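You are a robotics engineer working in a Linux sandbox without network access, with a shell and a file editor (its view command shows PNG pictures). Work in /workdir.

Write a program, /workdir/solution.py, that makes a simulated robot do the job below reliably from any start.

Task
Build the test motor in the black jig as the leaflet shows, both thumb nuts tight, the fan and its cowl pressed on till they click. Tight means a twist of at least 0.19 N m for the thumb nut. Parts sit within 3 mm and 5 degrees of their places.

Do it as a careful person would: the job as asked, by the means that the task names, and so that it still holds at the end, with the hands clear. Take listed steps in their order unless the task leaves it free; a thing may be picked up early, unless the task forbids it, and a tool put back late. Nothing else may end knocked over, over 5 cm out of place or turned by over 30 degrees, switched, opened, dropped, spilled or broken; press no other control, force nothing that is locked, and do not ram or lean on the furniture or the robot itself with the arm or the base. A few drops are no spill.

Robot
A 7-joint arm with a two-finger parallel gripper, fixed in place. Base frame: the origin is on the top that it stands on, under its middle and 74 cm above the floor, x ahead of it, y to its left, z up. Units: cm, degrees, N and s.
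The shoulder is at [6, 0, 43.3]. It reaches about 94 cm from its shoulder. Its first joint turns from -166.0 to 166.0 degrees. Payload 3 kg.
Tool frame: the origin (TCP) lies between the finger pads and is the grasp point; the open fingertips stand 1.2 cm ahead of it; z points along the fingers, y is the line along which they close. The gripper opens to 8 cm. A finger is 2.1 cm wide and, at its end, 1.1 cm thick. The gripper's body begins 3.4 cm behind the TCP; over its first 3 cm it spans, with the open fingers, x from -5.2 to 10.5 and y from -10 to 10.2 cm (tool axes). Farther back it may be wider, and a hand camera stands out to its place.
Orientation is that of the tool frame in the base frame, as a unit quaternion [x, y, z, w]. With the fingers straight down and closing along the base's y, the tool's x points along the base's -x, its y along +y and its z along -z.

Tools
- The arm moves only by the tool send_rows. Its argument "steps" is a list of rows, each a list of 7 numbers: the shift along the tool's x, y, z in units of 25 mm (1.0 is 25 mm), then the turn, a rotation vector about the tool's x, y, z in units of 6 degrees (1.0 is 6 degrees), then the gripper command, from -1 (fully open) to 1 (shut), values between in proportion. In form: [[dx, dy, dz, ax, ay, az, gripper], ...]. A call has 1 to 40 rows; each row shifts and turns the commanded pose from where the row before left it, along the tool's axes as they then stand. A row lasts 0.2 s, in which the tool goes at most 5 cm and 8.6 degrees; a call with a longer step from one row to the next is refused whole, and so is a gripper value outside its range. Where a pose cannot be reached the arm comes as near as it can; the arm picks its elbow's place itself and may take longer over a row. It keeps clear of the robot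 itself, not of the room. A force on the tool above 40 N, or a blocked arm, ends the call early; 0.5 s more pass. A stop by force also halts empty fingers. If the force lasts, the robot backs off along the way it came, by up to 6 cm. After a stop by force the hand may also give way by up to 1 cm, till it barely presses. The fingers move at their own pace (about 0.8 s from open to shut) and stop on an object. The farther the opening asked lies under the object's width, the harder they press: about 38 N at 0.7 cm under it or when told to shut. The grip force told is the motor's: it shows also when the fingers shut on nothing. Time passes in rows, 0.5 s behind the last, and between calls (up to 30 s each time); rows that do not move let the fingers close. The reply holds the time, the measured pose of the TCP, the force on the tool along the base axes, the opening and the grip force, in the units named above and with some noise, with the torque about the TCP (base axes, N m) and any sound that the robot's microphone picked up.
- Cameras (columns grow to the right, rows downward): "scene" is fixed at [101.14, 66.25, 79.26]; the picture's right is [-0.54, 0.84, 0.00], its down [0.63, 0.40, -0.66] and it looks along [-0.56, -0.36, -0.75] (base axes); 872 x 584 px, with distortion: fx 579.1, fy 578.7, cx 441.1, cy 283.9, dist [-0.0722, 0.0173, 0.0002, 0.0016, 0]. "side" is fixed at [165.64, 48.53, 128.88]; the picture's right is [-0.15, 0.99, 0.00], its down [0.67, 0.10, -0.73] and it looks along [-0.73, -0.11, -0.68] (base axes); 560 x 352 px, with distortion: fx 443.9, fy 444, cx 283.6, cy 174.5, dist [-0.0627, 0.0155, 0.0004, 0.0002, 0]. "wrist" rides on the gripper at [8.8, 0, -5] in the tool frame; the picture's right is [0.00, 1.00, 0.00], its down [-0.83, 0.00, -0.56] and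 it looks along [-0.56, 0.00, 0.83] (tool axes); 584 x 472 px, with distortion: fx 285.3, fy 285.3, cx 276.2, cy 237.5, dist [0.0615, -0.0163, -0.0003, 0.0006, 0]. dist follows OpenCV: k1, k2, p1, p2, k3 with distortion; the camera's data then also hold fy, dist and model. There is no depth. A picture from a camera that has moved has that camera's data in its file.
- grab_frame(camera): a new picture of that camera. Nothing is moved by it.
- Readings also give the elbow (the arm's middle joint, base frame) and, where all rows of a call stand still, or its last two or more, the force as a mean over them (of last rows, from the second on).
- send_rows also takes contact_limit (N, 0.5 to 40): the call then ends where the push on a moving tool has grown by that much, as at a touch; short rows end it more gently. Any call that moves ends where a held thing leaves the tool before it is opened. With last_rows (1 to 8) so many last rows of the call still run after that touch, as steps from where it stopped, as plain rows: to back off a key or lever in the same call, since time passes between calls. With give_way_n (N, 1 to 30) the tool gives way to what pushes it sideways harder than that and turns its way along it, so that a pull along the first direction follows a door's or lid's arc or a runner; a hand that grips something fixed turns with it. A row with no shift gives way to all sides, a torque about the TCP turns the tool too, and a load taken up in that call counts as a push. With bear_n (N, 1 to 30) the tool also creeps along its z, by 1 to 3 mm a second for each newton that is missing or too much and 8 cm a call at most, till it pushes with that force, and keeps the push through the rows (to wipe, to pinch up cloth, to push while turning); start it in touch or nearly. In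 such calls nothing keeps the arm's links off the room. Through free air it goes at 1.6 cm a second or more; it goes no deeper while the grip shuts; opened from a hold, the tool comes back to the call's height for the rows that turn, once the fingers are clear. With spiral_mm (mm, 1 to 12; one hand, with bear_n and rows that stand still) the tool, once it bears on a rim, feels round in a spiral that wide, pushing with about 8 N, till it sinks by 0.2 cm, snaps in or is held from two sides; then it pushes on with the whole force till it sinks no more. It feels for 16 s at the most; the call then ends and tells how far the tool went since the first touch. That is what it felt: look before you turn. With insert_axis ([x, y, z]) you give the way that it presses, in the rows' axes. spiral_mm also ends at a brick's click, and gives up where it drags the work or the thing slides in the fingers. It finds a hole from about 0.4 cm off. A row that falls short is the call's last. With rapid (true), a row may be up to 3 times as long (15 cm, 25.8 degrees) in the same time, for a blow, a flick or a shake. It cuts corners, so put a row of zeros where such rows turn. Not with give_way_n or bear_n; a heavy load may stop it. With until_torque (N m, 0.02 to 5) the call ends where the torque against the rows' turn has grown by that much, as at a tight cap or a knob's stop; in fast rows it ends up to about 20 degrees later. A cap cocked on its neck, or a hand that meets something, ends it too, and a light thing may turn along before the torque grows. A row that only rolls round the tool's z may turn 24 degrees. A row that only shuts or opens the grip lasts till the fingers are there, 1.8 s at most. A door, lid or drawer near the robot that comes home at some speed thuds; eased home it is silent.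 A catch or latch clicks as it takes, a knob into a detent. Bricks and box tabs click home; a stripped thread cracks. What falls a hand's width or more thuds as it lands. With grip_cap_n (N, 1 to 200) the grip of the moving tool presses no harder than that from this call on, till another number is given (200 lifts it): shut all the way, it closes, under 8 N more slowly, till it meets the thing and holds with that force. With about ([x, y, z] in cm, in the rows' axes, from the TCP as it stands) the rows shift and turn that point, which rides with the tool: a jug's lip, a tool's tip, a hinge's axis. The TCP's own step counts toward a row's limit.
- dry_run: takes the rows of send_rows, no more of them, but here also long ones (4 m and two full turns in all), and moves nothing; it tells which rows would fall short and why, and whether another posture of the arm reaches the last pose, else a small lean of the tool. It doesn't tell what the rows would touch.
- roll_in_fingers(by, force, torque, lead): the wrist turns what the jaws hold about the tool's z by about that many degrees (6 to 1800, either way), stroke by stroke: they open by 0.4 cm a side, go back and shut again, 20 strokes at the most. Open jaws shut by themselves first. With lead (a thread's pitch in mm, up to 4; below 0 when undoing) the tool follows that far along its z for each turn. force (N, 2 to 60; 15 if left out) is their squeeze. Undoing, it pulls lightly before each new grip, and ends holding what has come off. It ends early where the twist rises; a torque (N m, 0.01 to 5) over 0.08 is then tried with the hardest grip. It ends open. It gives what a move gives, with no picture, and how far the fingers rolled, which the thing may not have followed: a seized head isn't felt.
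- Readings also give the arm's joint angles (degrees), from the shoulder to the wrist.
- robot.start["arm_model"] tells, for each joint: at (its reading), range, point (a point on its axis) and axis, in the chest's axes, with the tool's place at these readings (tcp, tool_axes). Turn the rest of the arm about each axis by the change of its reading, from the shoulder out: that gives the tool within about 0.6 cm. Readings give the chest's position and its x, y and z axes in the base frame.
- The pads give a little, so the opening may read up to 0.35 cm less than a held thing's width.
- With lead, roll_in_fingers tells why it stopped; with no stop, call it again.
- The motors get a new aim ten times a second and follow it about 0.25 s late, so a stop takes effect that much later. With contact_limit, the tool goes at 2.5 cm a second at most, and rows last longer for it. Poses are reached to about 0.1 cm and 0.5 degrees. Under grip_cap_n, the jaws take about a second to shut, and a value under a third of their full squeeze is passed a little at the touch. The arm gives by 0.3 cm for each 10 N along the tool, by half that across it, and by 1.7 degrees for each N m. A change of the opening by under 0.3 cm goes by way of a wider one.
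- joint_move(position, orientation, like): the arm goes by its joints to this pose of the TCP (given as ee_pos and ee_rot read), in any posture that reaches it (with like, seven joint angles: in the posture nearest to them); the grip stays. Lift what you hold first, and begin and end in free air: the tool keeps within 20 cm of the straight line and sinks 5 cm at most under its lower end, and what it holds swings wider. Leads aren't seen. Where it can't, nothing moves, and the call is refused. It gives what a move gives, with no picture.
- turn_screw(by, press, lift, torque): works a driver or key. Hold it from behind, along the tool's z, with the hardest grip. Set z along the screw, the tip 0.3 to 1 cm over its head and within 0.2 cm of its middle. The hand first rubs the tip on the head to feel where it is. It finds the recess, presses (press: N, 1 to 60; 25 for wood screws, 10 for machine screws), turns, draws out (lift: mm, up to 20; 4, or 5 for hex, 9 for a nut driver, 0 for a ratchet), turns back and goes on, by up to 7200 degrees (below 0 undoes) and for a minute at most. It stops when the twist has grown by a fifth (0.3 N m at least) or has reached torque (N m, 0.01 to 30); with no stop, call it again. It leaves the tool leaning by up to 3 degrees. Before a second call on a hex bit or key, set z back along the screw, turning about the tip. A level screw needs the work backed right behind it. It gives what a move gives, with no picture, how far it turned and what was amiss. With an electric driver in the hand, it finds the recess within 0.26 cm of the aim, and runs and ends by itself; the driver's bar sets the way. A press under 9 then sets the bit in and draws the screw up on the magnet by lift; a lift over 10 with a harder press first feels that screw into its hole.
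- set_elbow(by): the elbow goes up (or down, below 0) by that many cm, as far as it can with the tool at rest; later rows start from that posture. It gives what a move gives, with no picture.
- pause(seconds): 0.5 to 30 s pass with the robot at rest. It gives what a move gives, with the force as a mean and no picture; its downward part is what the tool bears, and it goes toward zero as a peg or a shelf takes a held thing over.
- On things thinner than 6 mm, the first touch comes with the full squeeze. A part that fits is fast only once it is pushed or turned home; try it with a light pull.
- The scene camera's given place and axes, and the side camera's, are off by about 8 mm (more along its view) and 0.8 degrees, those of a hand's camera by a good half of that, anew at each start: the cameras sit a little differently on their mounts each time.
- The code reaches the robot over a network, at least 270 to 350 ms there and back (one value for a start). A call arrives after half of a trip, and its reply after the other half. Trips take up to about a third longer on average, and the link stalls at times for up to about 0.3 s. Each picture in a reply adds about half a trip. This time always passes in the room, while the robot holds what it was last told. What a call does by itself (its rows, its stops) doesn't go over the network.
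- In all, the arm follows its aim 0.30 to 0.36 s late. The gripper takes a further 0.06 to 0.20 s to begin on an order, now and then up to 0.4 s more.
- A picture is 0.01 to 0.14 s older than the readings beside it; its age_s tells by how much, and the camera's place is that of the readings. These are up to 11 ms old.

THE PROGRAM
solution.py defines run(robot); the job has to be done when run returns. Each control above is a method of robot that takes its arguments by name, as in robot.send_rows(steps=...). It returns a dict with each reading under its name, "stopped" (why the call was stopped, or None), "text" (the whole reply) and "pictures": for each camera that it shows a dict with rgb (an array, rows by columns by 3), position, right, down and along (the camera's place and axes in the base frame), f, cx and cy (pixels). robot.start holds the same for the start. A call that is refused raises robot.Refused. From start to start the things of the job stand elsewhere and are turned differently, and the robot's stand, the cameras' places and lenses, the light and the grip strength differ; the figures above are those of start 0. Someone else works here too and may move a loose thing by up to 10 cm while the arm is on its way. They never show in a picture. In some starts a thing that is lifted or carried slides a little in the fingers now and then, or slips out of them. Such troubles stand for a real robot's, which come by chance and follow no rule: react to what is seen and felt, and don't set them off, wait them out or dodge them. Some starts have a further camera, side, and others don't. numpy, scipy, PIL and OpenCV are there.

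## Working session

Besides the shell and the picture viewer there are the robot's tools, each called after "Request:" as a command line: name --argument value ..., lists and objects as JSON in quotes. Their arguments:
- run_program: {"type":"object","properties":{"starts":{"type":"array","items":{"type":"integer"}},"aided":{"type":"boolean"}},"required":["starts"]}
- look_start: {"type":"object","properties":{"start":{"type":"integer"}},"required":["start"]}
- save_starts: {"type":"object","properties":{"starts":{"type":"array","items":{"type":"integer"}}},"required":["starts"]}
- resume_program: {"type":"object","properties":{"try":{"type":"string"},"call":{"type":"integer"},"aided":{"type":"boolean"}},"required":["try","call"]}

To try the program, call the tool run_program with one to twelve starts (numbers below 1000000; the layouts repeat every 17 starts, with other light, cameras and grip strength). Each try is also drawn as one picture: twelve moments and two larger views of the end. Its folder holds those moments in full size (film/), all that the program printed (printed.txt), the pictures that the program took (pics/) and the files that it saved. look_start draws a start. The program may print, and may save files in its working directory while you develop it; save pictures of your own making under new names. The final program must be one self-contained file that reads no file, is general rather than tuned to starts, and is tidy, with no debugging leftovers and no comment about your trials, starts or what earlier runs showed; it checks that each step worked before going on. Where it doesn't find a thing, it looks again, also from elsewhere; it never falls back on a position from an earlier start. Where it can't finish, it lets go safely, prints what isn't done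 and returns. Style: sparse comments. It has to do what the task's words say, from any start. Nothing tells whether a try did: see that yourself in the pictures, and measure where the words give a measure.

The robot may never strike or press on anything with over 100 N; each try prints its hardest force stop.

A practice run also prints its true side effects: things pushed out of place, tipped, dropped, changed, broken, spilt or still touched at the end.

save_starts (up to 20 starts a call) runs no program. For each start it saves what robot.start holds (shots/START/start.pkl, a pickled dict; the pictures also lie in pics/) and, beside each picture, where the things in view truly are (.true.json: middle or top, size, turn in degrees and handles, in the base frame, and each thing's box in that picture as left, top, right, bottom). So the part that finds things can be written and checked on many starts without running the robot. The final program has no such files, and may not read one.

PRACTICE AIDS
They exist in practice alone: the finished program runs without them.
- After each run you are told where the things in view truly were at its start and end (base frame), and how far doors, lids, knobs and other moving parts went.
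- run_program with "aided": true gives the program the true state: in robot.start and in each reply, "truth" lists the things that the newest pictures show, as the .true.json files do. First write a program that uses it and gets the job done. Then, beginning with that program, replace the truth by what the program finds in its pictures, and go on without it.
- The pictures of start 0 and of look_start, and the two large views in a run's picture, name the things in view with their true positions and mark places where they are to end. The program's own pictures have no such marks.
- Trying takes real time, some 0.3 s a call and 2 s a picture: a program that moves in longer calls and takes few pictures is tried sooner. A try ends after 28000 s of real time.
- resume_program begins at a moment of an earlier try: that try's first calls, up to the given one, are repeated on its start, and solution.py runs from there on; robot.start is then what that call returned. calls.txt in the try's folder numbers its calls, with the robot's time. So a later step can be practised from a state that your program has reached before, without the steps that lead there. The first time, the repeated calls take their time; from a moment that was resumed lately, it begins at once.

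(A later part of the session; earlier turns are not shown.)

```bash
cd /workdir; cat src/g_job.py
```

```text
# ---------------------------------------------------------------- the job

# The leaflet's steps: the part, its seat in the jig (x and the height of its foot),
# how far above the seat its close fit begins, how far above it a light push may end, and the hand's lean.
Step = namedtuple("Step", "kind x z entry play lean", defaults=[0.27, 0])
STEPS = [
    Step("front shield", 0, 3.0, 0.7),
    Step("bearing", 0, 3.75, 0.55, 0.47, -52),
    Step("stator", 0, 4.0, 0.3),
    Step("rotor", 0, 1.6, 3.4),
    Step("bearing", 0, 9.25, 3.65),
    Step("housing", 0, 4.0, 5.0),
    Step("rear shield", 0, 9.9, 3.0),
    Step("nut", STUD, 11.2, 1.2, 0.87),
    Step("nut", -STUD, 11.2, 1.2, 0.87),
    Step("fan", 0, 11.6, 1.3, 0.77),
    Step("cowl", 0, 11.2, 0.5, 0.37),
]
NUT_TORQUE, PROOF_TORQUE = 0.27, 0.24
FASTENED = "nut", "fan", "cowl"
SEATED = 0.42
RAKE_LEANS = -52, -42, 30, 15


class Job:
    def __init__(self, robot):
        self.parts = [Thing(step.kind, loose=True) for step in STEPS]
        self.arm = Arm(robot, [*self.parts, Thing("block")])
        self.sight = Sight(self.arm)
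        self.motor = []
        self.base = None
        self.part = self.held = self.taken = self.width = None

    def build(self):
        self.sight.explore()
        self.base = self.sight.bench
        for step in STEPS[len(self.motor):]:
            if step.kind in ("front shield", "rear shield"):
                self.persist(self.prepare)
            self.persist(self.add, step)

    def persist(self, action, *arguments):
        for tries_left in range(6, -1, -1):
            try:
                self.tidy()
                return action(*arguments)
            except Failed as trouble:
                if not tries_left:
                    raise
                print(f"Trying again: {trouble}.")

    def tidy(self):
        """After a mishap, puts down what is held, or finds what was lost."""
        arm, part = self.arm, self.part
        if part and arm.width < 0.3:
            trail, self.part, arm.load = arm.trail, None, NO_LOAD
            arm.grip(8)
            self.sight.find_again(part, trail, self.ledges(part))
        elif part:
            self.set_down(GRIPS[part.kind][0], 0)
        for part in self.parts:
            if part.pose is None:
                self.sight.find_again(part, [self.base[:3, 3]], self.ledges(part))

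    def ledges(self, part):
        """Places over the bench where a part may have been caught."""
        seats = [raised(self.base @ upright(step.x, 0, step.z), height)[:3, 3] for step in STEPS if step.kind == part.kind
                 for height in np.arange(0, step.entry + 0.5, 0.3)]
        return np.vstack([seats, grid(raised(self.base, 3), 14, 6, 0.4), grid(raised(self.base, 4), 10, 5, 0.4)])

    def prepare(self):
        """Brings out the parts that the hand could not get at when their turn comes."""
        motor = Thing("motor")
        self.arm.things.append(motor)
        try:
            for index, part in enumerate(self.parts):
                for _ in range(8 * part.loose):
                    motor.pose = self.base if index > 2 else None
                    reach = plan_grasp(self.arm, part, *any_grasp(part), good=0.4, skip=self.parts[:index])
                    motor.pose = None
                    if room(reach) > 0.4 or self.bring_out(part, GRIPS[part.kind][0], 0):
                        break
        finally:
            self.arm.things.remove(motor)

    def add(self, step):
        seat = self.base @ upright(step.x, 0, step.z)
        part = min((part for part in self.parts if part.loose and part.kind == step.kind),
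                   key=lambda part: offset(part.shape, part.pose, seat))
        if step.kind in FASTENED or offset(part.shape, part.pose, seat, 5) > SEATED:
            self.fetch(step.kind, GRIPS[step.kind][0], step.lean)
            part = self.part
            self.mount(step, seat)
        if step.kind not in FASTENED:
            self.inspect(part, seat)
        part.loose = False
        self.motor.append(part)

    def fetch(self, kind, grip, lean):
        """Takes a part with a grip and a lean, first moving it to a clear place where they need that."""
        for _ in range(8):
            parts = [part for part in self.parts if part.loose and part.kind == kind]
            parts = [part for part in parts if part.middle[2] > 3 and norm((part.middle - self.base[:3, 3])[:2]) < 8] or parts
            rooms = [room(plan_grasp(self.arm, part, [grip], [lean])) * part.standing for part in parts]
            if max(rooms) <= 0.5:
                self.bring_out(max(parts, key=lambda part: room(plan_grasp(self.arm, part, *any_grasp(part)))), grip, lean)
            elif self.pick(parts[np.argmax(rooms)], [grip], [lean]):
                return
        raise Failed(f"the {kind} could not be taken")

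    def bring_out(self, part, grip, lean):
        """One move towards having a part stand in a clear place; tells whether it does now."""
        def graspable():
            return room(plan_grasp(self.arm, part, *any_grasp(part))) > 0.25

        if graspable():
            if self.pick(part, *any_grasp(part)):
                self.set_down(grip, lean)
                return part.standing
            return False
        others = sorted((other for other in self.parts if other.loose and other is not part and other.pose is not None),
                        key=lambda other: norm(other.middle - part.middle))
        for plan, count in product((graspable, lambda: self.rake_lean(part)), range(5)):
            with without([other for other in others[:count] if plan is graspable or other.kind != "rear shield"]):
                found = plan()
            if found and count:
                self.bring_out(others[count - 1], GRIPS[others[count - 1].kind][0], 0)
            elif found:
                self.rake(part, found)
            if found:
                return False
        raise Failed(f"the hand cannot get at the {part.kind}")

    def rake_lean(self, part):
        """The lean to hold the rear shield with, so that it can push a part into the open; or None."""
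        rake = next(other for other in self.parts if other.kind == "rear shield")
        model = Thing(rake.kind, np.eye(4))
        for lean in RAKE_LEANS if rake.loose and rake is not part else ():
            sweep = plan_sweep(self.arm, part, rake, inverse(hand_poses(model, EAR_GRIP, lean)[0]))
            if sweep and sweep.merit > FREEING:
                return lean
        return None

    def rake(self, part, lean):
        """Pushes a part out from under the stand with the rear shield."""
        arm, sight = self.arm, self.sight
        if not sight.review(sight.look_at(part.middle, 30, heading(-part.middle), 25), part):
            return
        self.fetch("rear shield", EAR_GRIP, lean)
        self.check_hold()
        sweep = plan_sweep(arm, part, self.part, self.held)
        if not sweep:
            raise Failed(f"the {part.kind} cannot be pushed out")
        start = part.middle
        arm.travel(raised(sweep.poses[0], 0.8), sweep.joints)
        arm.jump(sweep.poses[0])
        for index, pose in enumerate(sweep.poses[1:]):
            if not arm.slide(pose, 0.6, contact_limit=7) and not index:
                arm.slide(sweep.poses[0])
                raise Failed("the rear shield met something under the stand")
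        part.pose = shifted(part.pose, sweep.end - start * (1, 1, 0))
        self.set_down(GRIPS["rear shield"][0], 0)
        sight.find_again(part, [sweep.end])

    def pick(self, part, grips, leans):
        """Grips and lifts a part; tells whether that worked."""
        arm, sight = self.arm, self.sight
        if not sight.review(sight.look_at(part.middle, 28), part):
            return False
        reach = plan_grasp(arm, part, grips, leans)
        if not reach:
            return False
        arm.mishaps.append(reach.pose)
        arm.grip(reach.opening)
        arm.travel(reach.above, reach.joints[-1])
        if not sight.review(sight.snap(), part):
            return False
        pose = part.pose @ inverse(reach.held)
        arm.travel(shifted(pose, reach.way), reach.joints[-1])
        if arm.slide(pose, 0.5, contact_limit=5):
            arm.grip(0)
        if arm.opening or abs(arm.width + 0.12 - reach.width) > 0.3:
            arm.grip(reach.opening)
            arm.slide(shifted(pose, reach.way))
            sight.find_again(part, [part.middle])
            return False
        held, part.shape = reach.held, SHAPES[part.kind]
        if not part.shape.period:
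            held = held @ upright(0, 0, 0, heading(held[1, :3]) - 90)
        self.part, self.taken, self.width, part.pose = part, held, reach.width, None
        self.hold(held)
        arm.mishaps.pop()
        if not arm.slide(raised(pose, 0.5), 0.25, contact_limit=8):
            self.let_go(reach)
            raise Failed(f"the {part.kind} is stuck")
        arm.slide(shifted(arm.pose, reach.way), 1.0)
        return True

    def hold(self, held):
        self.held = held
        self.arm.load = carry(held, self.part.shape.lines[::3, :3])

    def check_hold(self):
        """Measures how the part lies in the fingers; gives how far it has shifted since the last time."""
        before = self.held
        held, support = self.sight.in_hand(self.part, before)
        if support < 0.2:
            return np.inf
        self.hold(held)
        return offset(self.part.shape, held, before)

    def holds_well(self):
        """Whether the part lies in the fingers nearly as it was taken; a nut has to lie along the wrist's axis."""
        x, _, z = (self.held @ inverse(self.taken))[:3, 3]
        tilt = tilt_of(inverse(self.taken) @ self.held)
        return abs(z) < 0.7 and (abs(x) < 0.25 and tilt < 4 if self.part.kind == "nut" else abs(x) < 0.6 and tilt < 10)

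    def plan_release(self, pose, skip=(), spare=1.0, yaws=None):
        """The roomiest way to hold the part at a pose, with the turns that its shape allows."""
        part = self.part
        part.pose = pose
        poses = [pose @ upright(0, 0, 0, yaw) @ inverse(self.held) for yaw in yaws or range(0, 360, part.shape.period or 10)]
        reach = best_reach(self.arm, part, poses, min(self.width + spare, 8), skip)
        part.pose = None
        return reach

    def let_go(self, reach):
        arm, part = self.arm, self.part
        part.pose, arm.load, self.part = arm.pose @ self.held, NO_LOAD, None
        arm.grip(reach.opening)
        arm.slide(shifted(arm.pose, reach.way), 1.0)

    def clear_places(self):
        bench, things = self.sight.bench, self.arm.obstacles()
        places = grid(bench @ upright(0, 5), 76, 22, 2.0)
        space = np.minimum(gaps(things, places + UP, 13.0), gaps(things, places + 6.5 * UP, 13.0))
        space = np.minimum(space, gaps([Thing("motor", bench)], places + 6.5 * UP, 15.0) - 2)
        merit = space - 0.05 * norm(places - self.arm.pose[:3, 3]) - 0.6 * np.maximum(abs(norm(places) - 54) - 14, 0)
        return peaks(spread(places, [heading(bench[:3, 0])]), merit + 30, 20, 6.0)

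    def plan_set_down(self, grip, lean):
        """A place for the held part, as nearly upright as the hand can turn it, where it can be taken again."""
        part, places = self.part, self.clear_places()
        jaws, fingers = self.held[1, :3], self.held[2, :3]
        steepness = 180 - tilt_of(self.held)
        for tilt in sorted({max(steepness - most, 0) for most in (68, 58, 52, 42, 32)}):
            rest = max((frame(rotation=turn(jaws * angle)) for angle in (tilt, -tilt)), key=lambda rest: -rest[2, :3] @ fingers)
            rest = raised(rest, -carry(rest, part.shape.lines[:, :3])[:, 2].min() * (tilt > 0))
            best, best_gap = None, 0.3
            for index, (place, yaw) in enumerate(product(places, range(0, 360 if tilt else part.shape.period or 1, 45))):
                reach = self.plan_release(place @ upright(0, 0, 0, yaw) @ rest, (), 1.5, [0] if tilt else None)
                if room(reach) > best_gap:
                    part.pose = place @ upright(0, 0, 0, yaw)
                    gap = min(reach.gap, max(room(plan_grasp(self.arm, part, [grip], [lean])), 0.35))
                    part.pose = None
                    if gap > best_gap:
                        best, best_gap = reach, gap
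                if best_gap > max(1.2 - 0.03 * index, 0.6):
                    break
            if best:
                return best
        raise Failed(f"there is no clear place for the {part.kind}")

    def set_down(self, grip, lean):
        arm, part = self.arm, self.part
        self.check_hold()
        reach = self.plan_set_down(grip, lean)
        planned = reach.pose @ self.held
        arm.travel(raised(reach.pose, 2))
        self.check_hold()
        goal = planned @ inverse(self.held)
        arm.jump(raised(goal, 2))
        arm.lower(goal[2, 3] - 0.8, 0.15, 3)
        self.let_go(reach)
        part.pose = planned
        if tilt_of(planned) > 1:
            self.sight.find_again(part, [part.middle])

    def mount(self, step, seat):
        arm, part = self.arm, self.part
        top = max([3.7] + [other.pose[2, 3] + other.shape.height for other in self.motor])
        lift = top + 1.2 - step.z
        skip, spare, yaws = (self.motor[:1], 0.7, (90, 270)) if step.lean else ((), 1.2, None)
        reach = self.plan_release(seat, skip, spare, yaws)
        if not reach:
            raise Failed(f"there is no room for the hand with the {part.kind}")
        seat = reach.pose @ self.held
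        for attempt in range(4):
            arm.travel(raised(reach.pose, lift))
            reach = self.check_hold() < np.inf and self.holds_well() and self.plan_release(seat, skip, spare, [0])
            if not reach:
                raise Failed(f"the {part.kind} slid in the fingers")
            arm.jump(raised(reach.pose, lift))
            if self.insert(step, reach.pose, attempt > 0):
                break
            arm.slide(raised(arm.pose, reach.pose[2, 3] + lift - arm.pose[2, 3]), 0.5)
        else:
            raise Failed(f"the {part.kind} did not go in")
        if step.kind == "nut" and not self.tighten(reach, seat):
            self.unscrew()
            raise Failed("the nut did not get tight on its seat")
        reach.way = UP * (max(top, step.z + part.shape.height) + 3.2 - reach.pose[2, 3])
        self.let_go(reach)
        part.pose = seat

    def insert(self, step, goal, feel):
        """Lowers the held part into its seat, if need be feeling round for it; tells whether it got there."""
        arm, depth = self.arm, goal[2, 3]

        def sinks(force):
            return arm.lower(depth - 0.5, 0.25, force) - 0.5 < step.play

        arm.clicked = False
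        if arm.slide(raised(goal, step.entry + 0.5), 0.5, contact_limit=5):
            arm.jump(raised(goal, step.entry + 0.5))
        if not (sinks(4) or sinks(7)):
            if not feel:
                return False
            arm.rows([[0] * 6] * 3, bear_n=8, spiral_mm=4, insert_axis=(-UP @ arm.pose[:3, :3]).tolist())
            arm.pose = frame(arm.measured[:3, 3], arm.pose[:3, :3])
            if not sinks(4) or step.entry < 3.2 and not arm.clicked and self.check_hold() > 0.35:
                return False
        if step.kind in ("fan", "cowl"):
            arm.lower(depth - 1.0, 0.15, 10 if arm.clicked else 22)
            return arm.clicked
        return True

    def tighten(self, reach, seat):
        """Runs a nut down and proves its twist with a slow turn; tells whether it is tight and on its seat."""
        arm = self.arm
        for count in range(12):
            arm.roll(by=1800, lead=1, torque=NUT_TORQUE, force=25)
            due = count > 1 or "twist" in arm.stopped
            self.unwind(reach)
            if due:
                arm.grip(0)
                arm.rows([[0, 0, 0, 0, 0, 0.15]] * 40, until_torque=PROOF_TORQUE)
                arm.pose = arm.measured
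                if "torque" in arm.stopped:
                    self.hold(inverse(arm.pose) @ seat)
                    self.check_hold()
                    return (arm.pose @ self.held)[2, 3] < seat[2, 3] + SEATED
        return False

    def unwind(self, reach):
        """Turns the open fingers back round the nut, so that the wrist has room for the next turn."""
        arm = self.arm
        arm.grip(reach.opening + 0.4)
        arm.slide(arm.pose @ upright(0, 0, 0, np.clip(reach.joints[0][6] - arm.joints[6], -170, 170)), contact_limit=5)
        arm.pose = arm.measured
        arm.slide(reach.pose, 0.3, contact_limit=5)

    def unscrew(self):
        arm = self.arm
        for _ in range(8):
            arm.roll(by=-1800, lead=-1, force=40)
            if arm.width < self.width + 0.3:
                break
        arm.grip(0)
        self.hold(self.taken)
        arm.slide(raised(arm.pose, 2.5), 0.5, contact_limit=6)

    def inspect(self, part, seat):
        arm, sight = self.arm, self.sight
        arm.grip(8)
        arm.jump(arm.pose)
        part.pose = sight.in_seat(part)
        if part.pose is None or offset(part.shape, part.pose, seat, 5) > SEATED:
            raise Failed(f"the {part.kind} does not sit in its place")
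        part.pose = seat @ upright(0, 0, 0, 180 * (part.pose[:3, 0] @ seat[:3, 0] < 0))
        if part.kind == "front shield":
            views = [sight.look_at(part.middle, 19, heading(seat[:3, 0]) + turned, -25) for turned in (-60, 60)]
            part.pose, _, _ = fit(part.shape, seat, list(filter(None, views)), (0.3, 0.3, 0, 0, 0, 3),
                                  sight.screens(part), (16, 4, 3, 2))
            self.base = raised(part.pose, -seat[2, 3])

    def withdraw(self, home):
        """Puts down what is still held and takes the hand away."""
        arm = self.arm
        for _ in range(3):
            with suppress(Failed):
                if self.part and arm.width > 0.3:
                    self.set_down(GRIPS[self.part.kind][0], 0)
        if self.part:
            with suppress(Failed):
                arm.lower(0, 0.5, 3)
            arm.load = NO_LOAD
            arm.grip(min(self.width + 1.5, 8))
        with suppress(Failed):
            if arm.bench is not None:
                arm.rise()
                arm.travel(home)


def run(robot):
    job = Job(robot)
    home = job.arm.pose
    try:
        job.build()
    except Failed as trouble:
        print(f"Not done: {', '.join(step.kind for step in STEPS[len(job.motor):])} ({trouble}).")
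    job.withdraw(home)
```

```bash
cd /workdir; cat src/a_base.py src/b_shapes.py src/b_fit.py src/b_find.py
```

```text
"""Builds the test motor in its jig, in the order of the leaflet. Units: cm, degrees, N."""
from collections import namedtuple
from contextlib import contextmanager, suppress
from copy import copy
from functools import lru_cache
from itertools import product

import cv2
import numpy as np
from scipy.optimize import least_squares
from scipy.spatial.transform import Rotation

UP = np.array([0.0, 0.0, 1.0])


class Failed(Exception):
    """A step that did not work."""


def vec(*values):
    return np.array(values, float)


def norm(v):
    return np.linalg.norm(v, axis=-1)


def wrap(angle, period=360):
    return (angle + period / 2) % period - period / 2


def heading(v):
    return np.degrees(np.arctan2(v[1], v[0]))


def level(yaw):
    return vec(np.cos(np.radians(yaw)), np.sin(np.radians(yaw)), 0)


def turn(rotvec):
    return Rotation.from_rotvec(rotvec, degrees=True).as_matrix()


def rotvec(matrix):
    return Rotation.from_matrix(matrix).as_rotvec(degrees=True)


def frame(position=(0, 0, 0), rotation=np.eye(3)):
    pose = np.eye(4)
    pose[:3, :3], pose[:3, 3] = rotation, position
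    return pose


def upright(x, y, z=0.0, yaw=0.0):
    return frame((x, y, z), turn(UP * yaw))


def hand_at(position, yaw, lean=0.0):
    """Fingers down, the camera looking towards yaw; lean swings the fingertips that way."""
    return frame(position, turn(UP * yaw) @ turn((0, 180 - lean, 0)))


def shifted(pose, shift):
    return frame(pose[:3, 3] + shift, pose[:3, :3])


def raised(pose, height):
    return shifted(pose, UP * height)


def inverse(pose):
    return frame(-pose[:3, :3].T @ pose[:3, 3], pose[:3, :3].T)


def carry(pose, points):
    return points @ np.swapaxes(pose[..., :3, :3], -1, -2) + pose[..., None, :3, 3]


def tilt_of(pose):
    return np.degrees(np.arccos(np.clip(pose[2, 2], -1, 1)))


def both_ends(*items):
    return [(*item[:-1], side * item[-1]) for item in items for side in (-1, 1)]


def mirrored(*boxes):
    return [np.sort(np.array(box) * (sx, sy, 1), 0) for box in boxes for sx in (-1, 1)
            for sy in ((-1, 1) if box[0][1] > 0 else (1,))]


def ring(radius, z, count=8):
    return np.array([level(angle) * radius + UP * z for angle in np.arange(count) * 360 / count])


def fourfold(*points):
    return np.array([(sx * x, sy * y, z) for x, y, z in points for sx in (-1, 1) for sy in (-1, 1)])


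STUD = 4.6
SHAPES = {
    "jig": Shape(
        boxes=[((-7.5, -3.5, 0), (7.5, 3.5, 3))], circles=[(0.8, 3)], period=180,
        spots=[("yellow", fourfold((6.25, 0.6, 3.6), (6.25, 1.6, 3.6), (5.1, 1.7, 3.6), (4.1, 1.7, 3.6))),
               ("grey", fourfold((2, 1, 3), (2, 2.8, 3), (6, 2.9, 3)))]),
    "block": Shape(
        boxes=[((-2.2, -2.2, 0), (2.2, 2.2, 3.5))], circles=[(0.55, 3.5)], period=90,
        spots=[("grey", ring(1.9, 3.3), ring(1.9, 0.3)), ("mat", ring(4, 2)), ("grey", fourfold((1.9, 1.9, 3.3)))]),
    "leaflet": Shape(
        boxes=[((-21, 0, 0), (21, 0.1, 29.7))], period=360, rest=frame((0, 0, 0.6), turn((-30, 0, 0))),
        spots=[("white", [(x, 0, z) for x in np.linspace(-19, 19, 9) for z in np.linspace(2, 28, 6)]),
               ("edge", [(x, 0, z) for x in np.linspace(-20, 20, 9) for z in (0, 29.7)],
                [(x, 0, z) for x in (-21, 21) for z in range(3, 28, 4)])]),
    "front shield": Shape(
        tubes=[(0.62, 1.4, 0, 0.75), (1.4, 2.84, 0, 1.0), (1.4, 1.6, 1.0, 1.25)]
        + both_ends((0, 0.55, 1.0, 7.2, STUD), (0, 0.3, 7.2, 9.4, STUD)),
        boxes=mirrored(((2.5, -1.2, 0), (5.7, 1.2, 1.0))), period=180,
        spots=[("pale", ring(2.3, 1)), ("mat", ring(3.8, 0.5)), ("pale", fourfold((3.5, 0.8, 1), (5.3, 0.8, 1)))]),
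    "bearing": Shape(
        tubes=[(0.58, 1.27, 0.03, 1.18)], circles=[(0.78, 1.2), (1.08, 1.2)],
        spots=[("orange", ring(0.9, 1.2)), ("mat", ring(2, 1.2))]),
    "stator": Shape(
        tubes=[(1.78, 2.28, 0.6, 4.38), (1.8, 2.2, 4.38, 4.96), (1.8, 2.15, 0.04, 0.6)],
        spots=[("copper", ring(2, 4.8)), ("dark", ring(0.7, 4.6))]),
    "rotor": Shape(
        tubes=[(0, 0.5, 0, 10), (0, 1.54, 4.0, 6.8), (0, 0.74, 3.2, 7.62), (0, 0.33, 10, 11.22)],
        spots=[("grey", ring(1.15, 6.85)), ("edge", ring(1.55, 6.85), ring(0.6, 7.65, 4), ring(0.35, 11.3, 4)),
               ("mat", ring(2.4, 5.4))]),
    "housing": Shape(tubes=[(2.4, 2.8, 0, 6.2)], spots=[("blue", ring(2.6, 6), ring(2.6, 3))]),
    "rear shield": Shape(
        tubes=[(0.62, 2.85, 0.3, 1.3), (2.2, 2.5, 1.3, 1.6)],
        boxes=mirrored(((2.5, -1.2, 0.3), (5.7, 1.2, 1.28))), circles=both_ends((0.37, 1.28, STUD)), period=180,
        spots=[("pale", ring(1.8, 1.3)), ("mat", ring(3.8, 0.8)), ("pale", fourfold((3.5, 0.8, 1.3), (5.3, 0.8, 1.3)))]),
    "nut": Shape(
        tubes=[(0.37, 1.22, 2.06, 2.97), (0.37, 0.8, 0, 2.06)],
        spots=[("yellow", ring(0.85, 2.7), ring(0.5, 0.8, 4)), ("mat", ring(2.2, 2))]),
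    "fan": Shape(
        tubes=[(0.37, 0.8, 0.2, 2), (0.37, 2.1, 0, 0.2)],
        spots=[("grey", ring(1.7, 0.3), ring(0.58, 2, 4)), ("mat", ring(2.8, 0.3))]),
    "cowl": Shape(
        tubes=[(0, 2.85, 0, 2.96)], circles=[(r, 3) for r in (0.66, 1.06, 1.32, 1.68, 1.95, 2.3)],
        spots=[("grey", ring(2.5, 2.8), ring(2.5, 0.3)), ("mat", ring(3.7, 1.5)), ("edge", ring(1.5, 3), ring(2.4, 3))]),
}
SHAPES.update({
    "jig fittings": Shape(boxes=mirrored(((5.7, -2.1, 3), (6.7, 2.1, 3.7)), ((3.6, 1.25, 3), (5.7, 2.1, 3.7)),
                                         ((7.5, -1.4, 0), (10.5, 1.4, 0.6)))),
    "stand": Shape(boxes=[((-20, -12.9, 6.7), (14.65, 21.7, 10.25)), ((-20, 11.5, 10), (-9, 22.5, 120))],
                   tubes=[(0, 10.8, 0, 7), (0, 8.5, 10, 48, 6), (0, 10, 10, 24, -2)]),
    "leaflet room": Shape(boxes=[((-22, -1, -2), (22, 20, 30.7))]),
    "motor": Shape(tubes=[(0, 2.9, 3, 13)] + both_ends((0, 1.25, 3, 14.2, STUD))),
    "wall": Shape(boxes=[((-70, 45, 0), (70, 55, 110))]),
    "unseen": Shape(boxes=[((-50, -18, 0), (50, 32, 11.5))]),
})

# How a dropped part may lie, as rotation vectors, and the colour that it shows then.
TUMBLES = {
    "front shield": ("pale", (107, 0, 0), (0, 95, 0)),
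    "bearing": ("edge", (0, 90, 0)),
    "stator": ("dark", (0, 90, 0)),
    "rotor": ("grey", (0, 90, 0)),
    "housing": ("blue", (0, 90, 0)),
    "rear shield": ("pale", (0, 180, 0)),
    "nut": ("yellow", (0, 78, 0), (0, 180, 0)),
    "fan": ("grey", (0, 130, 0), (0, 180, 0)),
    "cowl": ("grey", (0, 90, 0), (0, 180, 0)),
}


def tumbled(shape, colour, rotation):
    """The shape as it shows when it lies turned."""
    look = copy(shape)
    points = (shape.lines[:, :3] - shape.middle) @ turn(rotation).T
    depth = -points[:, 2].min()
    look.rest = frame(UP * depth - turn(rotation) @ shape.middle, turn(rotation))
    look.period = shape.period if abs(turn(rotation)[2, 2]) > 0.999 else 360
    sides = ring(1, 0)
    tight = sides * ((points @ sides.T).max(0) + 0.9)[:, None]
    wide = sides * (norm(points[:, :2]).max() + 0.9)
    body = np.vstack([ring(max((inner + outer) / 2, 0.3), z) + (x, 0, 0) for inner, outer, foot, top, x in shape.tubes
                      for z in np.linspace(foot, top, int((top - foot) / 1.5) + 3)[1:-1]])
    core = body[np.argsort(norm(body - shape.middle))[:12]]
    look.spots = [(colour, core), ("mat", wide @ turn(rotation) + shape.middle),
                  (colour, body), ("mat", tight @ turn(rotation) + shape.middle)]
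    return look


LOOKS = {kind: [SHAPES[kind]] + [tumbled(SHAPES[kind], colour, rotation) for rotation in rotations]
         for kind, (colour, *rotations) in TUMBLES.items()}


class Thing:
    def __init__(self, kind, pose=None, loose=False):
        self.kind, self.shape, self.pose, self.loose = kind, SHAPES[kind], pose, loose

    @property
    def standing(self):
        return tilt_of(self.pose) < 10

    @property
    def middle(self):
        return carry(self.pose, self.shape.middle[None])[0]

    def local(self, points):
        return (points - self.pose[:3, 3]) @ self.pose[:3, :3]


# ---------------------------------------------------------------- fitting shapes to edges

def nudged(pose, change):
    return pose @ frame(change[:3], turn(change[3:6]))


def behind(things, eye, points):
    hidden = np.zeros(len(points), bool)
    rays = (points - eye) / norm(points - eye)[:, None]
    for thing in things:
        middle = thing.middle - eye
        near = middle @ middle - (rays @ middle) ** 2 < thing.shape.reach ** 2
        if near.any():
            hidden[near] |= thing.shape.blocks(thing.local(eye), thing.local(points[near]))
    return hidden


def visible_edges(shape, pose, view, hidden):
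    lines = shape.outline(carry(inverse(pose), view.eye[None])[0])
    points = carry(pose, lines[:, :3])
    return lines[view.shows(view.project(points)) & ~behind(hidden, view.eye, points)]


def nearest_edges(change, brightness, reach):
    """For each scan, how far off its clearest edge lies in pixels, and how clear that is."""
    left, middle, right = change[:, :-2], change[:, 1:-1], change[:, 2:]
    steps = np.arange(-reach + 0.25, reach - 0.2, 0.25)
    middle_peaks = middle * ((middle >= left) & (middle > right))
    pick = np.arange(len(change)), (middle_peaks / brightness[:, 1:-1] * np.exp(-0.85 * (steps / reach) ** 2)).argmax(1)
    bend = np.minimum(left[pick] - 2 * middle[pick] + right[pick], -1e-6)
    offset = steps[pick[1]] + 0.25 * np.clip(0.5 * (left[pick] - right[pick]) / bend, -1, 1)
    return offset, strength(middle_peaks[pick], brightness[:, 1:-1][pick])


def best_trial(slope, change, brightness, reach):
    """Of many moves within the slack, the one that puts the most points on edges."""
    trials = np.random.default_rng(0).uniform(-1, 1, (min(30 ** len(slope), 3000), len(slope)))
    merit = np.tanh(change / brightness / 0.2)
    merit = np.pad(merit, ((0, 0), (1, 1)), constant_values=merit.mean())
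    index = np.clip((trials @ slope + reach) * 4 + 1.5, 0, merit.shape[1] - 1).astype(int)
    return trials[merit[np.arange(len(merit)), index].mean(1).argmax()]


def fit(shape, pose, views, slack, hidden=(), reaches=(12, 3, 2, 1.5), mount_slack=0, rest=None):
    """Moves a shape, within slack along and about the axes it has before rest, till it lies on the pictures' edges.

    Gives the pose, the share of the edges that were found, and the change of the camera on its mount."""
    rest = shape.rest if rest is None else rest
    scale = np.r_[slack, np.zeros(6) + mount_slack]
    free, cameras = np.flatnonzero(scale), [view.pose for view in views]
    x = np.zeros(12)

    def placed(x):
        return nudged(pose @ inverse(rest), x * scale) @ rest

    def moved(x):
        place, mount = placed(x), nudged(np.eye(4), (x * scale)[6:])
        seen = [view.project(carry(place, lines[:, :3]), camera @ mount) for view, camera, lines in zip(views, cameras, edges)]
        return dot(np.vstack(seen) - pixels, normals)

    for reach in reaches:
        place = placed(x)
        edges = [visible_edges(shape, place, view, hidden) for view in views]
        if sum(map(len, edges)) < 12:
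            return pose, 0.0, np.eye(4)
        scans = [view.crossings(carry(place, lines[:, :3]), lines[:, 3:] @ place[:3, :3].T, reach)
                 for view, lines in zip(views, edges)]
        pixels, normals, change, brightness = map(np.vstack, zip(*scans))
        slope = np.array([moved(x + 1e-3 * np.eye(12)[i]) / 1e-3 for i in free])
        offset, weight = nearest_edges(change, brightness, reach)
        if reach > 8:
            x[free] += best_trial(slope, change, brightness, reach)
            continue
        step = np.zeros(len(free))
        for _ in range(6):
            trust = weight / (1 + ((step @ slope - offset) / (0.25 * reach)) ** 2)
            step = np.linalg.solve(slope * trust @ slope.T + np.eye(len(free)), slope @ (trust * offset) - x[free])
        x[free] += step
        for view, camera in zip(views, cameras):
            view.pose = nudged(camera, (x * scale)[6:])
    support = np.mean(weight * (abs(moved(x) - offset) < 0.8))
    return placed(x), support, nudged(np.eye(4), (x * scale)[6:])


def refit(shape, pose, views, slack, hidden, reaches, rest=None):
    """A fit that also tries starts beyond its slack, for as long as they do better; gives the pose and its support."""
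    rest = shape.rest if rest is None else rest
    hops = [sign * 1.4 * hop for hop in np.diag(slack) for sign in (-1, 1) if hop.max() > 0.4]
    best = fit(shape, pose, views, slack, hidden, reaches, rest=rest)
    for bases in ([pose, best[0]], None, None):
        starts = [nudged(base @ inverse(rest), hop) @ rest for hop in hops for base in bases or best[:1]]
        other = max((fit(shape, start, views, slack, hidden, reaches, rest=rest) for start in starts), key=lambda found: found[1])
        if other[1] < best[1] + 0.05:
            break
        best = other
    return best[:2]


def likeness(shape, poses, views, hidden=(), groups=None):
    """For each pose, how well the pictures show the shape's colours there; with three, the worst is left out."""
    middles = carry(poses, shape.spots[0][1].mean(0)[None])[:, 0]
    scores = np.full((len(views), len(poses)), np.nan)
    for score, view in zip(scores, views):
        seen = np.flatnonzero(view.shows(view.project(middles)))
        seen = seen[~behind(hidden, view.eye, middles[seen])]
        score[seen] = 1
        for colour, points in shape.spots[:groups]:
            seen = seen[score[seen] > 0.02]
            shares = view.sample(view.project(carry(poses[seen], points)), view.colour(colour))
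            if colour == "mat":
                shares = 0.3 + np.minimum(shares, np.roll(shares, len(points) // 2, 1))
            score[seen] *= np.minimum(shares.mean(1), 1)
    count = np.isfinite(scores).sum(0)
    worst = np.where(count > 2, np.nan_to_num(scores, nan=1).min(0, initial=1), 0)
    return (np.nansum(scores, 0) - worst) / (count - (count > 2) + 0.3)


def grid(middle, length, width, step):
    """Places on the bench round a pose."""
    x, y = np.meshgrid(*(np.arange(-side / 2, side / 2 + 1e-6, step) for side in (length, width)))
    return carry(middle, np.c_[x.ravel(), y.ravel(), 0 * x.ravel()])


def spread(places, yaws, rest=np.eye(4)):
    poses = np.tile([upright(0, 0, 0, yaw) @ rest for yaw in yaws], (len(places), 1, 1, 1))
    poses[..., :3, 3] += places[:, None]
    return poses.reshape(-1, 4, 4)


def peaks(poses, scores, count, apart=3.0):
    found = []
    while len(found) < count and len(scores) and scores.max() > 0.05:
        found.append(poses[scores.argmax()])
        others = norm(poses[:, :2, 3] - found[-1][:2, 3]) > apart
        poses, scores = poses[others], scores[others]
    return found


def facing(views, point, hidden=()):
    """The views that show a point, the nearest first."""
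    views = [view for view in views if view.shows(view.project(point)) and not behind(hidden, view.eye, point[None])[0]]
    return sorted(views, key=lambda view: norm(view.eye - point))


def search(shape, places, views, hidden=(), count=5, yaws=None):
    """The best match for a shape that rests on one of the places, as merit and pose."""
    if yaws is None:
        rough = likeness(shape, spread(places, [0], shape.rest), views, hidden, groups=2)
        places = places[np.argsort(-rough)[:min(1200, (rough > 0.08).sum())]]
        yaws = np.arange(0, shape.period or 1, 10)
    poses = spread(places, yaws, shape.rest)
    found = [(0.0, None)]
    for pose in peaks(poses, likeness(shape, poses, views, hidden), count):
        near = facing(views, carry(pose, shape.middle[None])[0], hidden)[:4]
        pose, support, _ = fit(shape, pose, near, (0.8, 0.8, 0, 0, 0, 8 * (len(yaws) > 1)), hidden, (12, 2, 1.5))
        found.append((support * likeness(shape, pose[None], near, hidden)[0], pose))
    return max(found, key=lambda item: item[0])
```

```bash
cd /workdir; cat src/e_plan.py src/f_sight.py
```

```text
# ---------------------------------------------------------------- planning grasps

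ANY_HEADING = range(0, 360, 10)
ANY_LEAN = 0, -15, 15, -30, 30, -42, 42, -52, -58
RIGHTING_LEANS = -52, -58, -42, 30, 42, -30, 15, -15

# Where a part is gripped (x and z on it), its width there, the hand's headings against its long axis and
# the height that the fingertips stay over. The first grip is the one to mount it with; the others serve to move it.
Grip = namedtuple("Grip", "x z width headings floor", defaults=[0])
EAR_GRIP = Grip(4.3, 1.4, 2.4, (0, 180))
GRIPS = {
    "front shield": [Grip(STUD, 7.1, 1.1, (90, 270)), Grip(STUD, 7.1, 1.1, (0, 45, 65, 115, 135, 180, 225, 245, 295, 315))],
    "bearing": [Grip(0, 1.45, 2.6, ANY_HEADING)],
    "stator": [Grip(0, 5.0, 4.6, ANY_HEADING)],
    "rotor": [Grip(0, 9.4, 1.0, ANY_HEADING)],
    "housing": [Grip(0, 6.5, 5.6, ANY_HEADING)],
    "rear shield": [Grip(0, 1.6, 5.7, (0, 180)), Grip(0, 1.6, 5.7, (20, 38, 142, 160, 200, 218, 322, 340)), EAR_GRIP],
    "nut": [Grip(0, 2.7, 2.5, ANY_HEADING)],
    "fan": [Grip(0, 2.25, 1.6, ANY_HEADING, 0.8)],
    "cowl": [Grip(0, 2.3, 5.7, ANY_HEADING)],
}
RIGHTING_GRIPS = {
    **GRIPS,
    "bearing": [Grip(0, 0.9, 2.6, ANY_HEADING)],
    "stator": [Grip(0, 4.0, 4.6, ANY_HEADING)],
    "housing": [Grip(0, 5.6, 5.6, ANY_HEADING)],
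    "rear shield": [EAR_GRIP],
    "fan": [Grip(0, 0.6, 4.2, ANY_HEADING)],
}


def hand_poses(part, grip, lean):
    """Poses of the hand at a part with level jaws; at a lying part, those that come from its top end."""
    sin, cos = abs(np.sin(np.radians(lean))), np.cos(np.radians(lean))
    lowest = grip.floor + 1.2 * cos + 1.05 * sin + (0.35 if part.kind == "bearing" and lean else 0.22)
    back = -np.sign(lean) * max(1.2 * sin - 1.05 * cos, 0)
    poses = []
    for end, angle in product({grip.x, -grip.x}, grip.headings):
        point, jaws = carry(part.pose, vec((end, 0, grip.z)))[0], part.pose[:3, :3] @ level(angle + 90)
        yaw = heading(jaws) - 90
        pose = hand_at(vec(*point[:2], max(point[2], lowest)) + back * level(yaw), yaw, lean)
        inwards = grip is not EAR_GRIP or pose[:2, 2] @ (part.middle - point)[:2] > -0.1
        if abs(jaws[2]) < 0.12 and inwards and pose[:2, 2] @ part.pose[:2, 2] < 0.1:
            poses.append(pose)
    return poses


class Reach:
    """A pose of the hand at a part, with a straight way out of it."""

    def __init__(self, arm, part, pose, way, opening, skip):
        self.pose, self.way, self.opening = pose, way, opening
        self.above, self.held = shifted(pose, way), inverse(pose) @ part.pose
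        self.joints = arm.postures([shifted(pose, way * share) for share in (0, 0.3, 0.6, 1)])
        self.gap = -np.inf
        if self.joints is not None:
            self.gap = arm.clearance(self.joints, opening, (part, *skip), NO_LOAD).min()
        for mishap in arm.mishaps:
            if norm(mishap[:3, 3] - pose[:3, 3]) < 1.5 and norm(rotvec(mishap[:3, :3].T @ pose[:3, :3])) < 14:
                self.gap = min(self.gap, 1.5) - 0.4


def ways_out(part, pose, opening):
    """Straight moves that take the open fingers clear of a part: up, or backwards for a leaning hand."""
    directions = [UP]
    if pose[2, 2] > -0.8:
        back = -pose[:3, 2] * (1, 1, 0) / norm(pose[:2, 2])
        directions += [0.6 * UP + 0.8 * back, 0.2 * UP + 0.98 * back]
    between = carry(pose, shell((-1.05, -opening / 2 - 1, -3), (1.05, opening / 2 + 1, 1.2)))
    for direction in directions:
        lengths = np.arange(2, 14, 0.25)
        clear = gaps([part], between + lengths[:, None, None] * direction).min(1) > 1.5
        yield direction * lengths[clear.argmax()]


def best_reach(arm, part, poses, opening, skip=(), enough=1.5):
    """Of some poses of the hand at a part, the one with the most room and the easiest posture; or None."""
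    options, roll = [], (arm.kinematics.low[6] + arm.kinematics.high[6]) / 2
    for pose in poses:
        joints = arm.posture(pose)
        if joints is not None and (gaps([part], carry(pose, HAND[:, :3])) - HAND[:, 3]).min() > 0.1:
            gap = arm.clearance(joints, opening, (part, *skip), NO_LOAD)[0]
            strain = 2e-3 * (abs(joints[2]) + abs(joints[4]) / 2 + abs(joints[6] - roll) / 3)
            options.append((min(gap, enough) - strain, gap, strain, pose))
    best, best_merit = None, -np.inf
    for merit, gap, strain, pose in sorted(options, key=lambda option: -option[0]):
        if gap > 0 and merit > best_merit + 0.05:
            for way in ways_out(part, pose, opening):
                reach = Reach(arm, part, pose, way, opening, skip)
                merit = min(reach.gap, enough) - strain - 0.03 * norm(way[:2])
                if reach.gap > 0 and merit > best_merit + 0.05:
                    best, best_merit = reach, merit
    return best


def plan_grasp(arm, part, grips, leans, good=0.7, skip=()):
    """The first of the grasps with a good gap round it, or else the roomiest; None if there is none."""
    best = None
    for lean in leans:
        for grip in grips:
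            reach = best_reach(arm, part, hand_poses(part, grip, lean), min(grip.width + 1.5, 8), skip)
            if reach and (not best or reach.gap > best.gap):
                best, best.width = reach, grip.width
            if best and best.gap > good:
                return best
    return best


def any_grasp(part):
    """The grips and leans that serve to move a part as it is now."""
    return (GRIPS[part.kind], ANY_LEAN) if part.standing else (RIGHTING_GRIPS[part.kind], RIGHTING_LEANS)


def room(reach):
    return reach.gap if reach else 0.0


Sweep = namedtuple("Sweep", "merit poses joints end")
FREEING = 10


def plan_sweep(arm, part, rake, held):
    """The best way to push a part into the open with the far ear of the rear shield, held so; or None."""
    load = carry(held, rake.shape.lines[::3, :3])
    gripped_end = np.sign(inverse(held)[0, 3])
    others = arm.obstacles((part, rake))
    lengths = np.arange(0, 21.0)
    sweeps = []
    for yaw, side in product(range(0, 360, 10), (-1, 1)):
        push, back = level(yaw + 90) * side, level(yaw) * gripped_end
        places = part.middle * (1, 1, 0) + lengths[:, None] * push
        radius = norm((carry(part.pose, part.shape.lines[:, :3]) - places[0])[:, :2]).max()
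        start = raised(upright(*places[0], yaw) @ upright(4.4 * gripped_end, -side * (1.9 + radius)), 0.2) @ inverse(held)
        way_in = [shifted(start, back * distance) for distance in (9, 6, 3, 0)]
        joints = arm.postures(way_in)
        if joints is None or arm.clearance(joints, EAR_GRIP.width, (rake,), load).min() < 0.25:
            continue
        clear = np.minimum(gaps(others, places + UP), inside_bench(arm.bench, places) - 2) - radius
        openness = np.minimum(gaps(others, places + 8 * UP), gaps(others, places + UP) - radius + 1).clip(max=5)
        q, gap = joints[-1], arm.clearance(joints, EAR_GRIP.width, (part, rake), load).min()
        for length, place, spare, merit in list(zip(lengths, places, clear, openness))[1:]:
            end = shifted(start, push * (length + 0.7))
            q = arm.posture(end, q)
            if q is None or spare < min(clear[0], 0.4):
                break
            gap = min(gap, arm.clearance(q, EAR_GRIP.width, (part, rake), load)[0])
            if gap < 0.25:
                break
            if length > 2:
                poses = [way_in[0], start, end, shifted(end, -push), shifted(end, 0.8 * UP - push)]
                sweeps.append(Sweep(merit + 2 * min(gap, 0.8) - 0.08 * length, poses, joints[0], place))
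    here, best = part.pose, None
    for sweep in sorted(sweeps, key=lambda sweep: -sweep.merit)[:12]:
        part.pose = shifted(here, sweep.end - carry(here, part.shape.middle[None])[0] * (1, 1, 0))
        sweep = sweep._replace(merit=sweep.merit + 10 * min(room(plan_grasp(arm, part, *any_grasp(part), skip=(rake,))), 0.7))
        best = max(best or sweep, sweep, key=lambda sweep: sweep.merit)
        if best.merit > FREEING:
            break
    part.pose = here
    return best


@contextmanager
def without(things):
    """Plans as if some things were gone."""
    poses = [thing.pose for thing in things]
    for thing in things:
        thing.pose = None
    try:
        yield
    finally:
        for thing, pose in zip(things, poses):
            thing.pose = pose


# ---------------------------------------------------------------- looking

SEARCH_ORDER = ["housing", "stator", "bearing", "nut", "rear shield", "front shield", "fan", "cowl", "block", "rotor"]
SURE = 0.12


class Sight:
    """Finds things with the cameras and keeps their poses up to date."""

    def __init__(self, arm):
        self.arm, self.things = arm, arm.things
        self.mount = inverse(arm.measured) @ View(arm.robot.start["pictures"]["wrist"]).pose
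        self.bench = None
        self.unseen = Thing("unseen")
        self.leaflet = Thing("leaflet room")
        self.jig = [Thing("jig"), Thing("jig fittings")]
        self.things += [Thing("stand", np.eye(4)), *self.jig, self.leaflet, self.unseen]

    def snap(self, camera="wrist"):
        view = View(self.arm.robot.grab_frame(camera=camera)["pictures"][camera])
        if camera == "wrist":
            view.hand, view.pose = self.arm.pose, self.arm.pose @ self.mount
            for finger in np.split(finger_points(self.arm.width), 2):
                pixels = view.project(carry(view.hand, np.vstack([finger, finger - 2 * UP])))
                cv2.fillConvexPoly(view.free, cv2.convexHull(pixels.astype(np.int32)), 0)
            view.free = cv2.erode(view.free, np.ones((9, 9)))
        return view

    def screens(self, *skip):
        """The things that may hide others."""
        return self.arm.obstacles((self.unseen, self.leaflet, *skip))

    def look_at(self, point, distance, yaw=None, lean=-15, spread=90):
        """A picture of a point from about that distance and direction; None if the arm cannot get there."""
        yaw = heading(point) if yaw is None else yaw
        changes = [(turned, leant, farther) for turned in range(-spread, spread + 1, 15)
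                   for leant in (0, 12, -12, 25, -25, 40) for farther in (0, 5)]
        refusals = 0
        for turned, leant, farther in sorted(changes, key=lambda c: abs(c[0]) / 2 + abs(c[1]) + 4 * c[2]):
            pose = hand_at(point, yaw + turned, lean + leant)
            pose = shifted(pose, -pose[:3, :3] @ (self.mount[:3, 2] * (distance + farther) + self.mount[:3, 3]))
            joints = self.arm.posture(pose)
            if joints is not None and joints[3] < MOST_FOLDED and self.arm.clearance(joints)[0] > 1.5 and refusals < 3:
                try:
                    self.arm.travel(pose, joints)
                    return self.snap()
                except Slipped:
                    raise
                except Failed:
                    refusals += 1
        return None

    def place_bench(self, pose):
        self.bench = self.arm.bench = self.unseen.pose = self.jig[0].pose = self.jig[1].pose = pose

    def find_bench(self):
        """Finds the jig, the leaflet behind it and the wall; gives the leaflet's pose against the jig's."""
        cameras = [name for name in ("scene", "side") if name in self.arm.robot.start["pictures"]]
        for aside in (0, 0, 25, -50):
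            if aside:
                self.arm.jump(upright(0, 0, 0, aside) @ raised(self.arm.pose, max(42 - self.arm.pose[2, 3], 0)))
            for view in map(self.snap, cameras):
                merit, jig = search(SHAPES["jig"], grid(upright(40, 0), 70, 130, 0.5), [view], count=3)
                if merit < 0.25:
                    continue
                bench = max((jig, jig @ upright(0, 0, 0, 180)), key=lambda pose: view.sample(
                    view.project(grid(pose @ upright(0, 23), 80, 6, 1)), view.colour("mat")).mean())
                merit, leaflet = search(SHAPES["leaflet"], grid(bench @ upright(0, 27), 60, 22, 0.7), [view], count=3,
                                        yaws=heading(bench[:3, 0]) + np.arange(-20, 21, 4))
                if merit > 0.15:
                    self.place_bench(bench)
                    self.leaflet.pose = shifted(leaflet, -2 * bench[:3, 1])
                    self.things.append(Thing("wall", bench))
                    return inverse(bench) @ leaflet
        raise Failed("the jig and the leaflet were not found")

    def survey(self):
        outwards = np.sign(self.bench[:3, 0] @ self.bench[:3, 3])
        out = heading(self.bench[:3, 0] * outwards)
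        stops = [(0, -3, 0), (20, -3, 0), (36, -3, 0), (36, 15, 0), (20, 15, 0), (0, 15, 0),
                 (-12, 15, 180), (-28, 15, 180), (-28, -3, 180), (-12, -3, 180)]
        views = [self.look_at(carry(self.bench, vec((along * outwards, across, 0)))[0], 36, out + turned, -12)
                 for along, across, turned in stops]
        return [view for view in views if view]

    def under_stand(self):
        views = [self.look_at(vec(x, y, 0), 34, yaw, 22) for x, y, yaw in ((13, 0, 180), (12, 12, 215), (8, 17, 255))]
        return [view for view in views if view]

    def calibrate(self, views):
        """Measures the jig's pose and the hand camera's place on its mount together."""
        shape, fittings = self.jig[0].shape, self.jig[1]
        corners = shell((-7.5, -3.5, 3), (7.5, 3.5, 3), 7.5)
        seen = []
        for view in views:
            if view.shows(view.project(carry(self.bench, corners))).mean() > 0.8:
                merit, pose = search(shape, grid(self.bench, 9, 9, 0.4), [view], count=1,
                                     yaws=heading(self.bench[:3, 0]) + np.arange(-8, 9, 4))
                if merit > 0.05:
                    fittings.pose = pose
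                    pose, support, _ = fit(shape, pose, [view], (0.5, 0.5, 0.5, 1, 1, 2), [fittings], (6, 4, 3, 2))
                    if support > 0.3:
                        seen.append((view, view.project(carry(pose, corners))))
        if len(seen) < 4:
            raise Failed("the hand camera did not see the jig often enough")

        def misses(x):
            points = carry(self.bench @ upright(x[0], x[1], 0, x[2]), corners)
            return np.ravel([view.project(points, view.hand @ nudged(self.mount, x[3:])) - pixels for view, pixels in seen])

        x = least_squares(misses, np.zeros(9), loss="soft_l1").x
        self.place_bench(self.bench @ upright(x[0], x[1], 0, x[2]))
        self.mount = nudged(self.mount, x[3:])
        for view in views:
            view.pose = view.hand @ self.mount
        pose, _, change = fit(shape, self.bench, views, (1, 1, 0, 0, 0, 2), [fittings], (3, 2, 1.5, 1.5),
                              mount_slack=(0.4, 0.4, 0.4, 0.6, 0.6, 0.6))
        self.place_bench(pose)
        self.mount = self.mount @ change

    def explore(self):
        """Finds the fixtures and all parts."""
        leaflet = self.find_bench()
        views = self.survey()
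        out = heading(self.bench[:3, 3])
        for turned, lean in (110, -10), (55, -35), (0, 10), (-55, -35), (-110, -10), (180, -30):
            views += filter(None, [self.look_at(self.bench[:3, 3] + 3 * UP, 22, out + turned, lean, 30)])
        self.calibrate(views)
        rough = self.bench @ leaflet
        fine, support, _ = fit(SHAPES["leaflet"], rough, views, (2, 2, 0, 0, 0, 3), self.screens(), (20, 10, 3, 2))
        self.leaflet.pose = fine if support > 0.55 else shifted(rough, -1.5 * self.bench[:3, 1])
        for more in (list, self.under_stand, self.survey):
            views += more()
            if self.locate(self.missing(), self.mat(), views):
                break
        self.unseen.pose = None

    def mat(self):
        return grid(self.bench @ upright(0, 7), 108, 48, 0.4)

    def missing(self):
        things = [thing for thing in self.things if thing.pose is None and thing.kind in SEARCH_ORDER]
        return sorted(things, key=lambda thing: SEARCH_ORDER.index(thing.kind))

    def locate(self, things, places, views, tumbled=False):
        """Searches the places for things, standing or, if asked, lying; tells whether all were found."""
        for thing in things:
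            screens = self.screens(thing)
            free = places[gaps(screens, places + UP * 0.7, 3.0) > 0.6]
            free = free[gaps([other for other in screens if other.kind == "rotor"], free + 5 * UP, 3.0) > 0.6]
            merit, pose, look = max(((*search(look, free, views, screens), look)
                                     for look in (LOOKS[thing.kind] if tumbled else [SHAPES[thing.kind]])),
                                    key=lambda found: found[0])
            thing.pose, thing.shape = pose if merit > SURE else None, look
        return all(thing.pose is not None for thing in things)

    def recognise(self, part, view):
        """How well a view shows a part near its last pose, and the pose that it shows."""
        screens, spin = self.screens(part), 6 * bool(part.shape.period)
        pose, support = (refit if spin else fit)(part.shape, part.pose, [view], (0.6, 0.6, 0, 0, 0, spin), screens,
                                                 (16, 3, 2, 1.5))[:2]
        return support * likeness(part.shape, pose[None], [view], screens)[0], pose

    def in_view(self, part, view):
        points = carry(part.pose, part.shape.spots[0][1])
        return view.shows(view.project(points)).mean() > 0.8 and behind(self.screens(part), view.eye, points).mean() < 0.3

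    def review(self, view, target):
        """Checks the loose parts in a view and finds those that were moved; tells whether all had stayed."""
        doubted = []
        for part in self.screens() if view else ():
            if part.loose and norm(part.middle - view.eye) < 42 and self.in_view(part, view):
                merit, pose = self.recognise(part, view)
                if merit < 0.5 * SURE:
                    doubted.append((part, part.middle))
                elif part is target:
                    part.pose = pose
        for part, middle in doubted:
            self.find_again(part, [middle])
        return all(norm(part.middle - middle) < 0.5 for part, middle in doubted)

    def find_again(self, part, trail, more_places=NO_LOAD):
        """Looks for a part from two sides along a trail, then all over the bench, and lastly from near by."""
        part.pose, self.unseen.pose = None, self.bench
        try:
            self.arm.rise()
            views, places = [], np.vstack([self.mat(), more_places])
            spots = np.linspace(trail[0], trail[-1], int(norm(trail[-1] - trail[0]) / 18) + 1) * (1, 1, 0)
            near = places[norm(places[:, None, :2] - spots[:, :2]).min(1) < 16]
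            for spot in spots:
                views += self.look_round(spot, 34)
            if not self.locate([part], near, views, True):
                for more in (self.survey, self.under_stand):
                    views += more()
                    if self.locate([part], places, views, True):
                        break
        finally:
            self.unseen.pose = None
        if part.pose is None:
            raise Failed(f"the {part.kind} was not found")
        if not part.standing:
            near = places[norm(places[:, :2] - part.middle[:2]) < 7]
            if not self.locate([part], near, self.look_round(part.middle, 22), True):
                raise Failed(f"the {part.kind} did not stay where it was seen")

    def look_round(self, point, distance):
        views = [self.look_at(point, distance, heading(point) + turned, -15) for turned in (-50, 50)]
        return [view for view in views if view]

    def in_hand(self, part, held):
        """The part's pose in the fingers, which let it slide and turn between them only, and the fit's support."""
        view, spin = self.snap(), 6 * bool(part.shape.period)
        pose, support = refit(part.shape, view.hand @ held, [view], (0.5, 0.03, 0.6, 0.3, 6, spin), self.screens(part),
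                              (24, 10, 4, 3, 2), held)
        seen = inverse(view.hand) @ pose
        ray, shift = self.mount[:3, 3] / norm(self.mount[:3, 3]), (seen @ inverse(held))[:3, 3]
        if norm(np.cross(ray, shift)) < 0.15:
            seen = shifted(seen, -ray * (ray @ shift))
        return seen, support

    def in_seat(self, part):
        """Where a part that was just put in shows from two sides and from here; None if it does not show."""
        views, spin = [self.snap(), *self.look_round(part.middle, 21)], 3 * bool(part.shape.period)
        pose, support, _ = fit(part.shape, part.pose, views, (0.4, 0.4, 0.4, 3, 3, spin), self.screens(part), (16, 4, 3, 2))
        return pose if support > 0.3 else None


def offset(shape, pose, other, depth=np.inf):
    """How far a part's edges, to a depth under its top, lie apart in two poses, but for turns that its shape allows."""
    change, points = inverse(other) @ pose, shape.lines[shape.lines[:, 2] > shape.height - depth, :3]
    yaw = heading(change[:3, 0])
    change = change @ upright(0, 0, 0, (wrap(yaw, shape.period) if shape.period else 0) - yaw)
    return np.percentile(norm(carry(change, points) - points), 90)
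```

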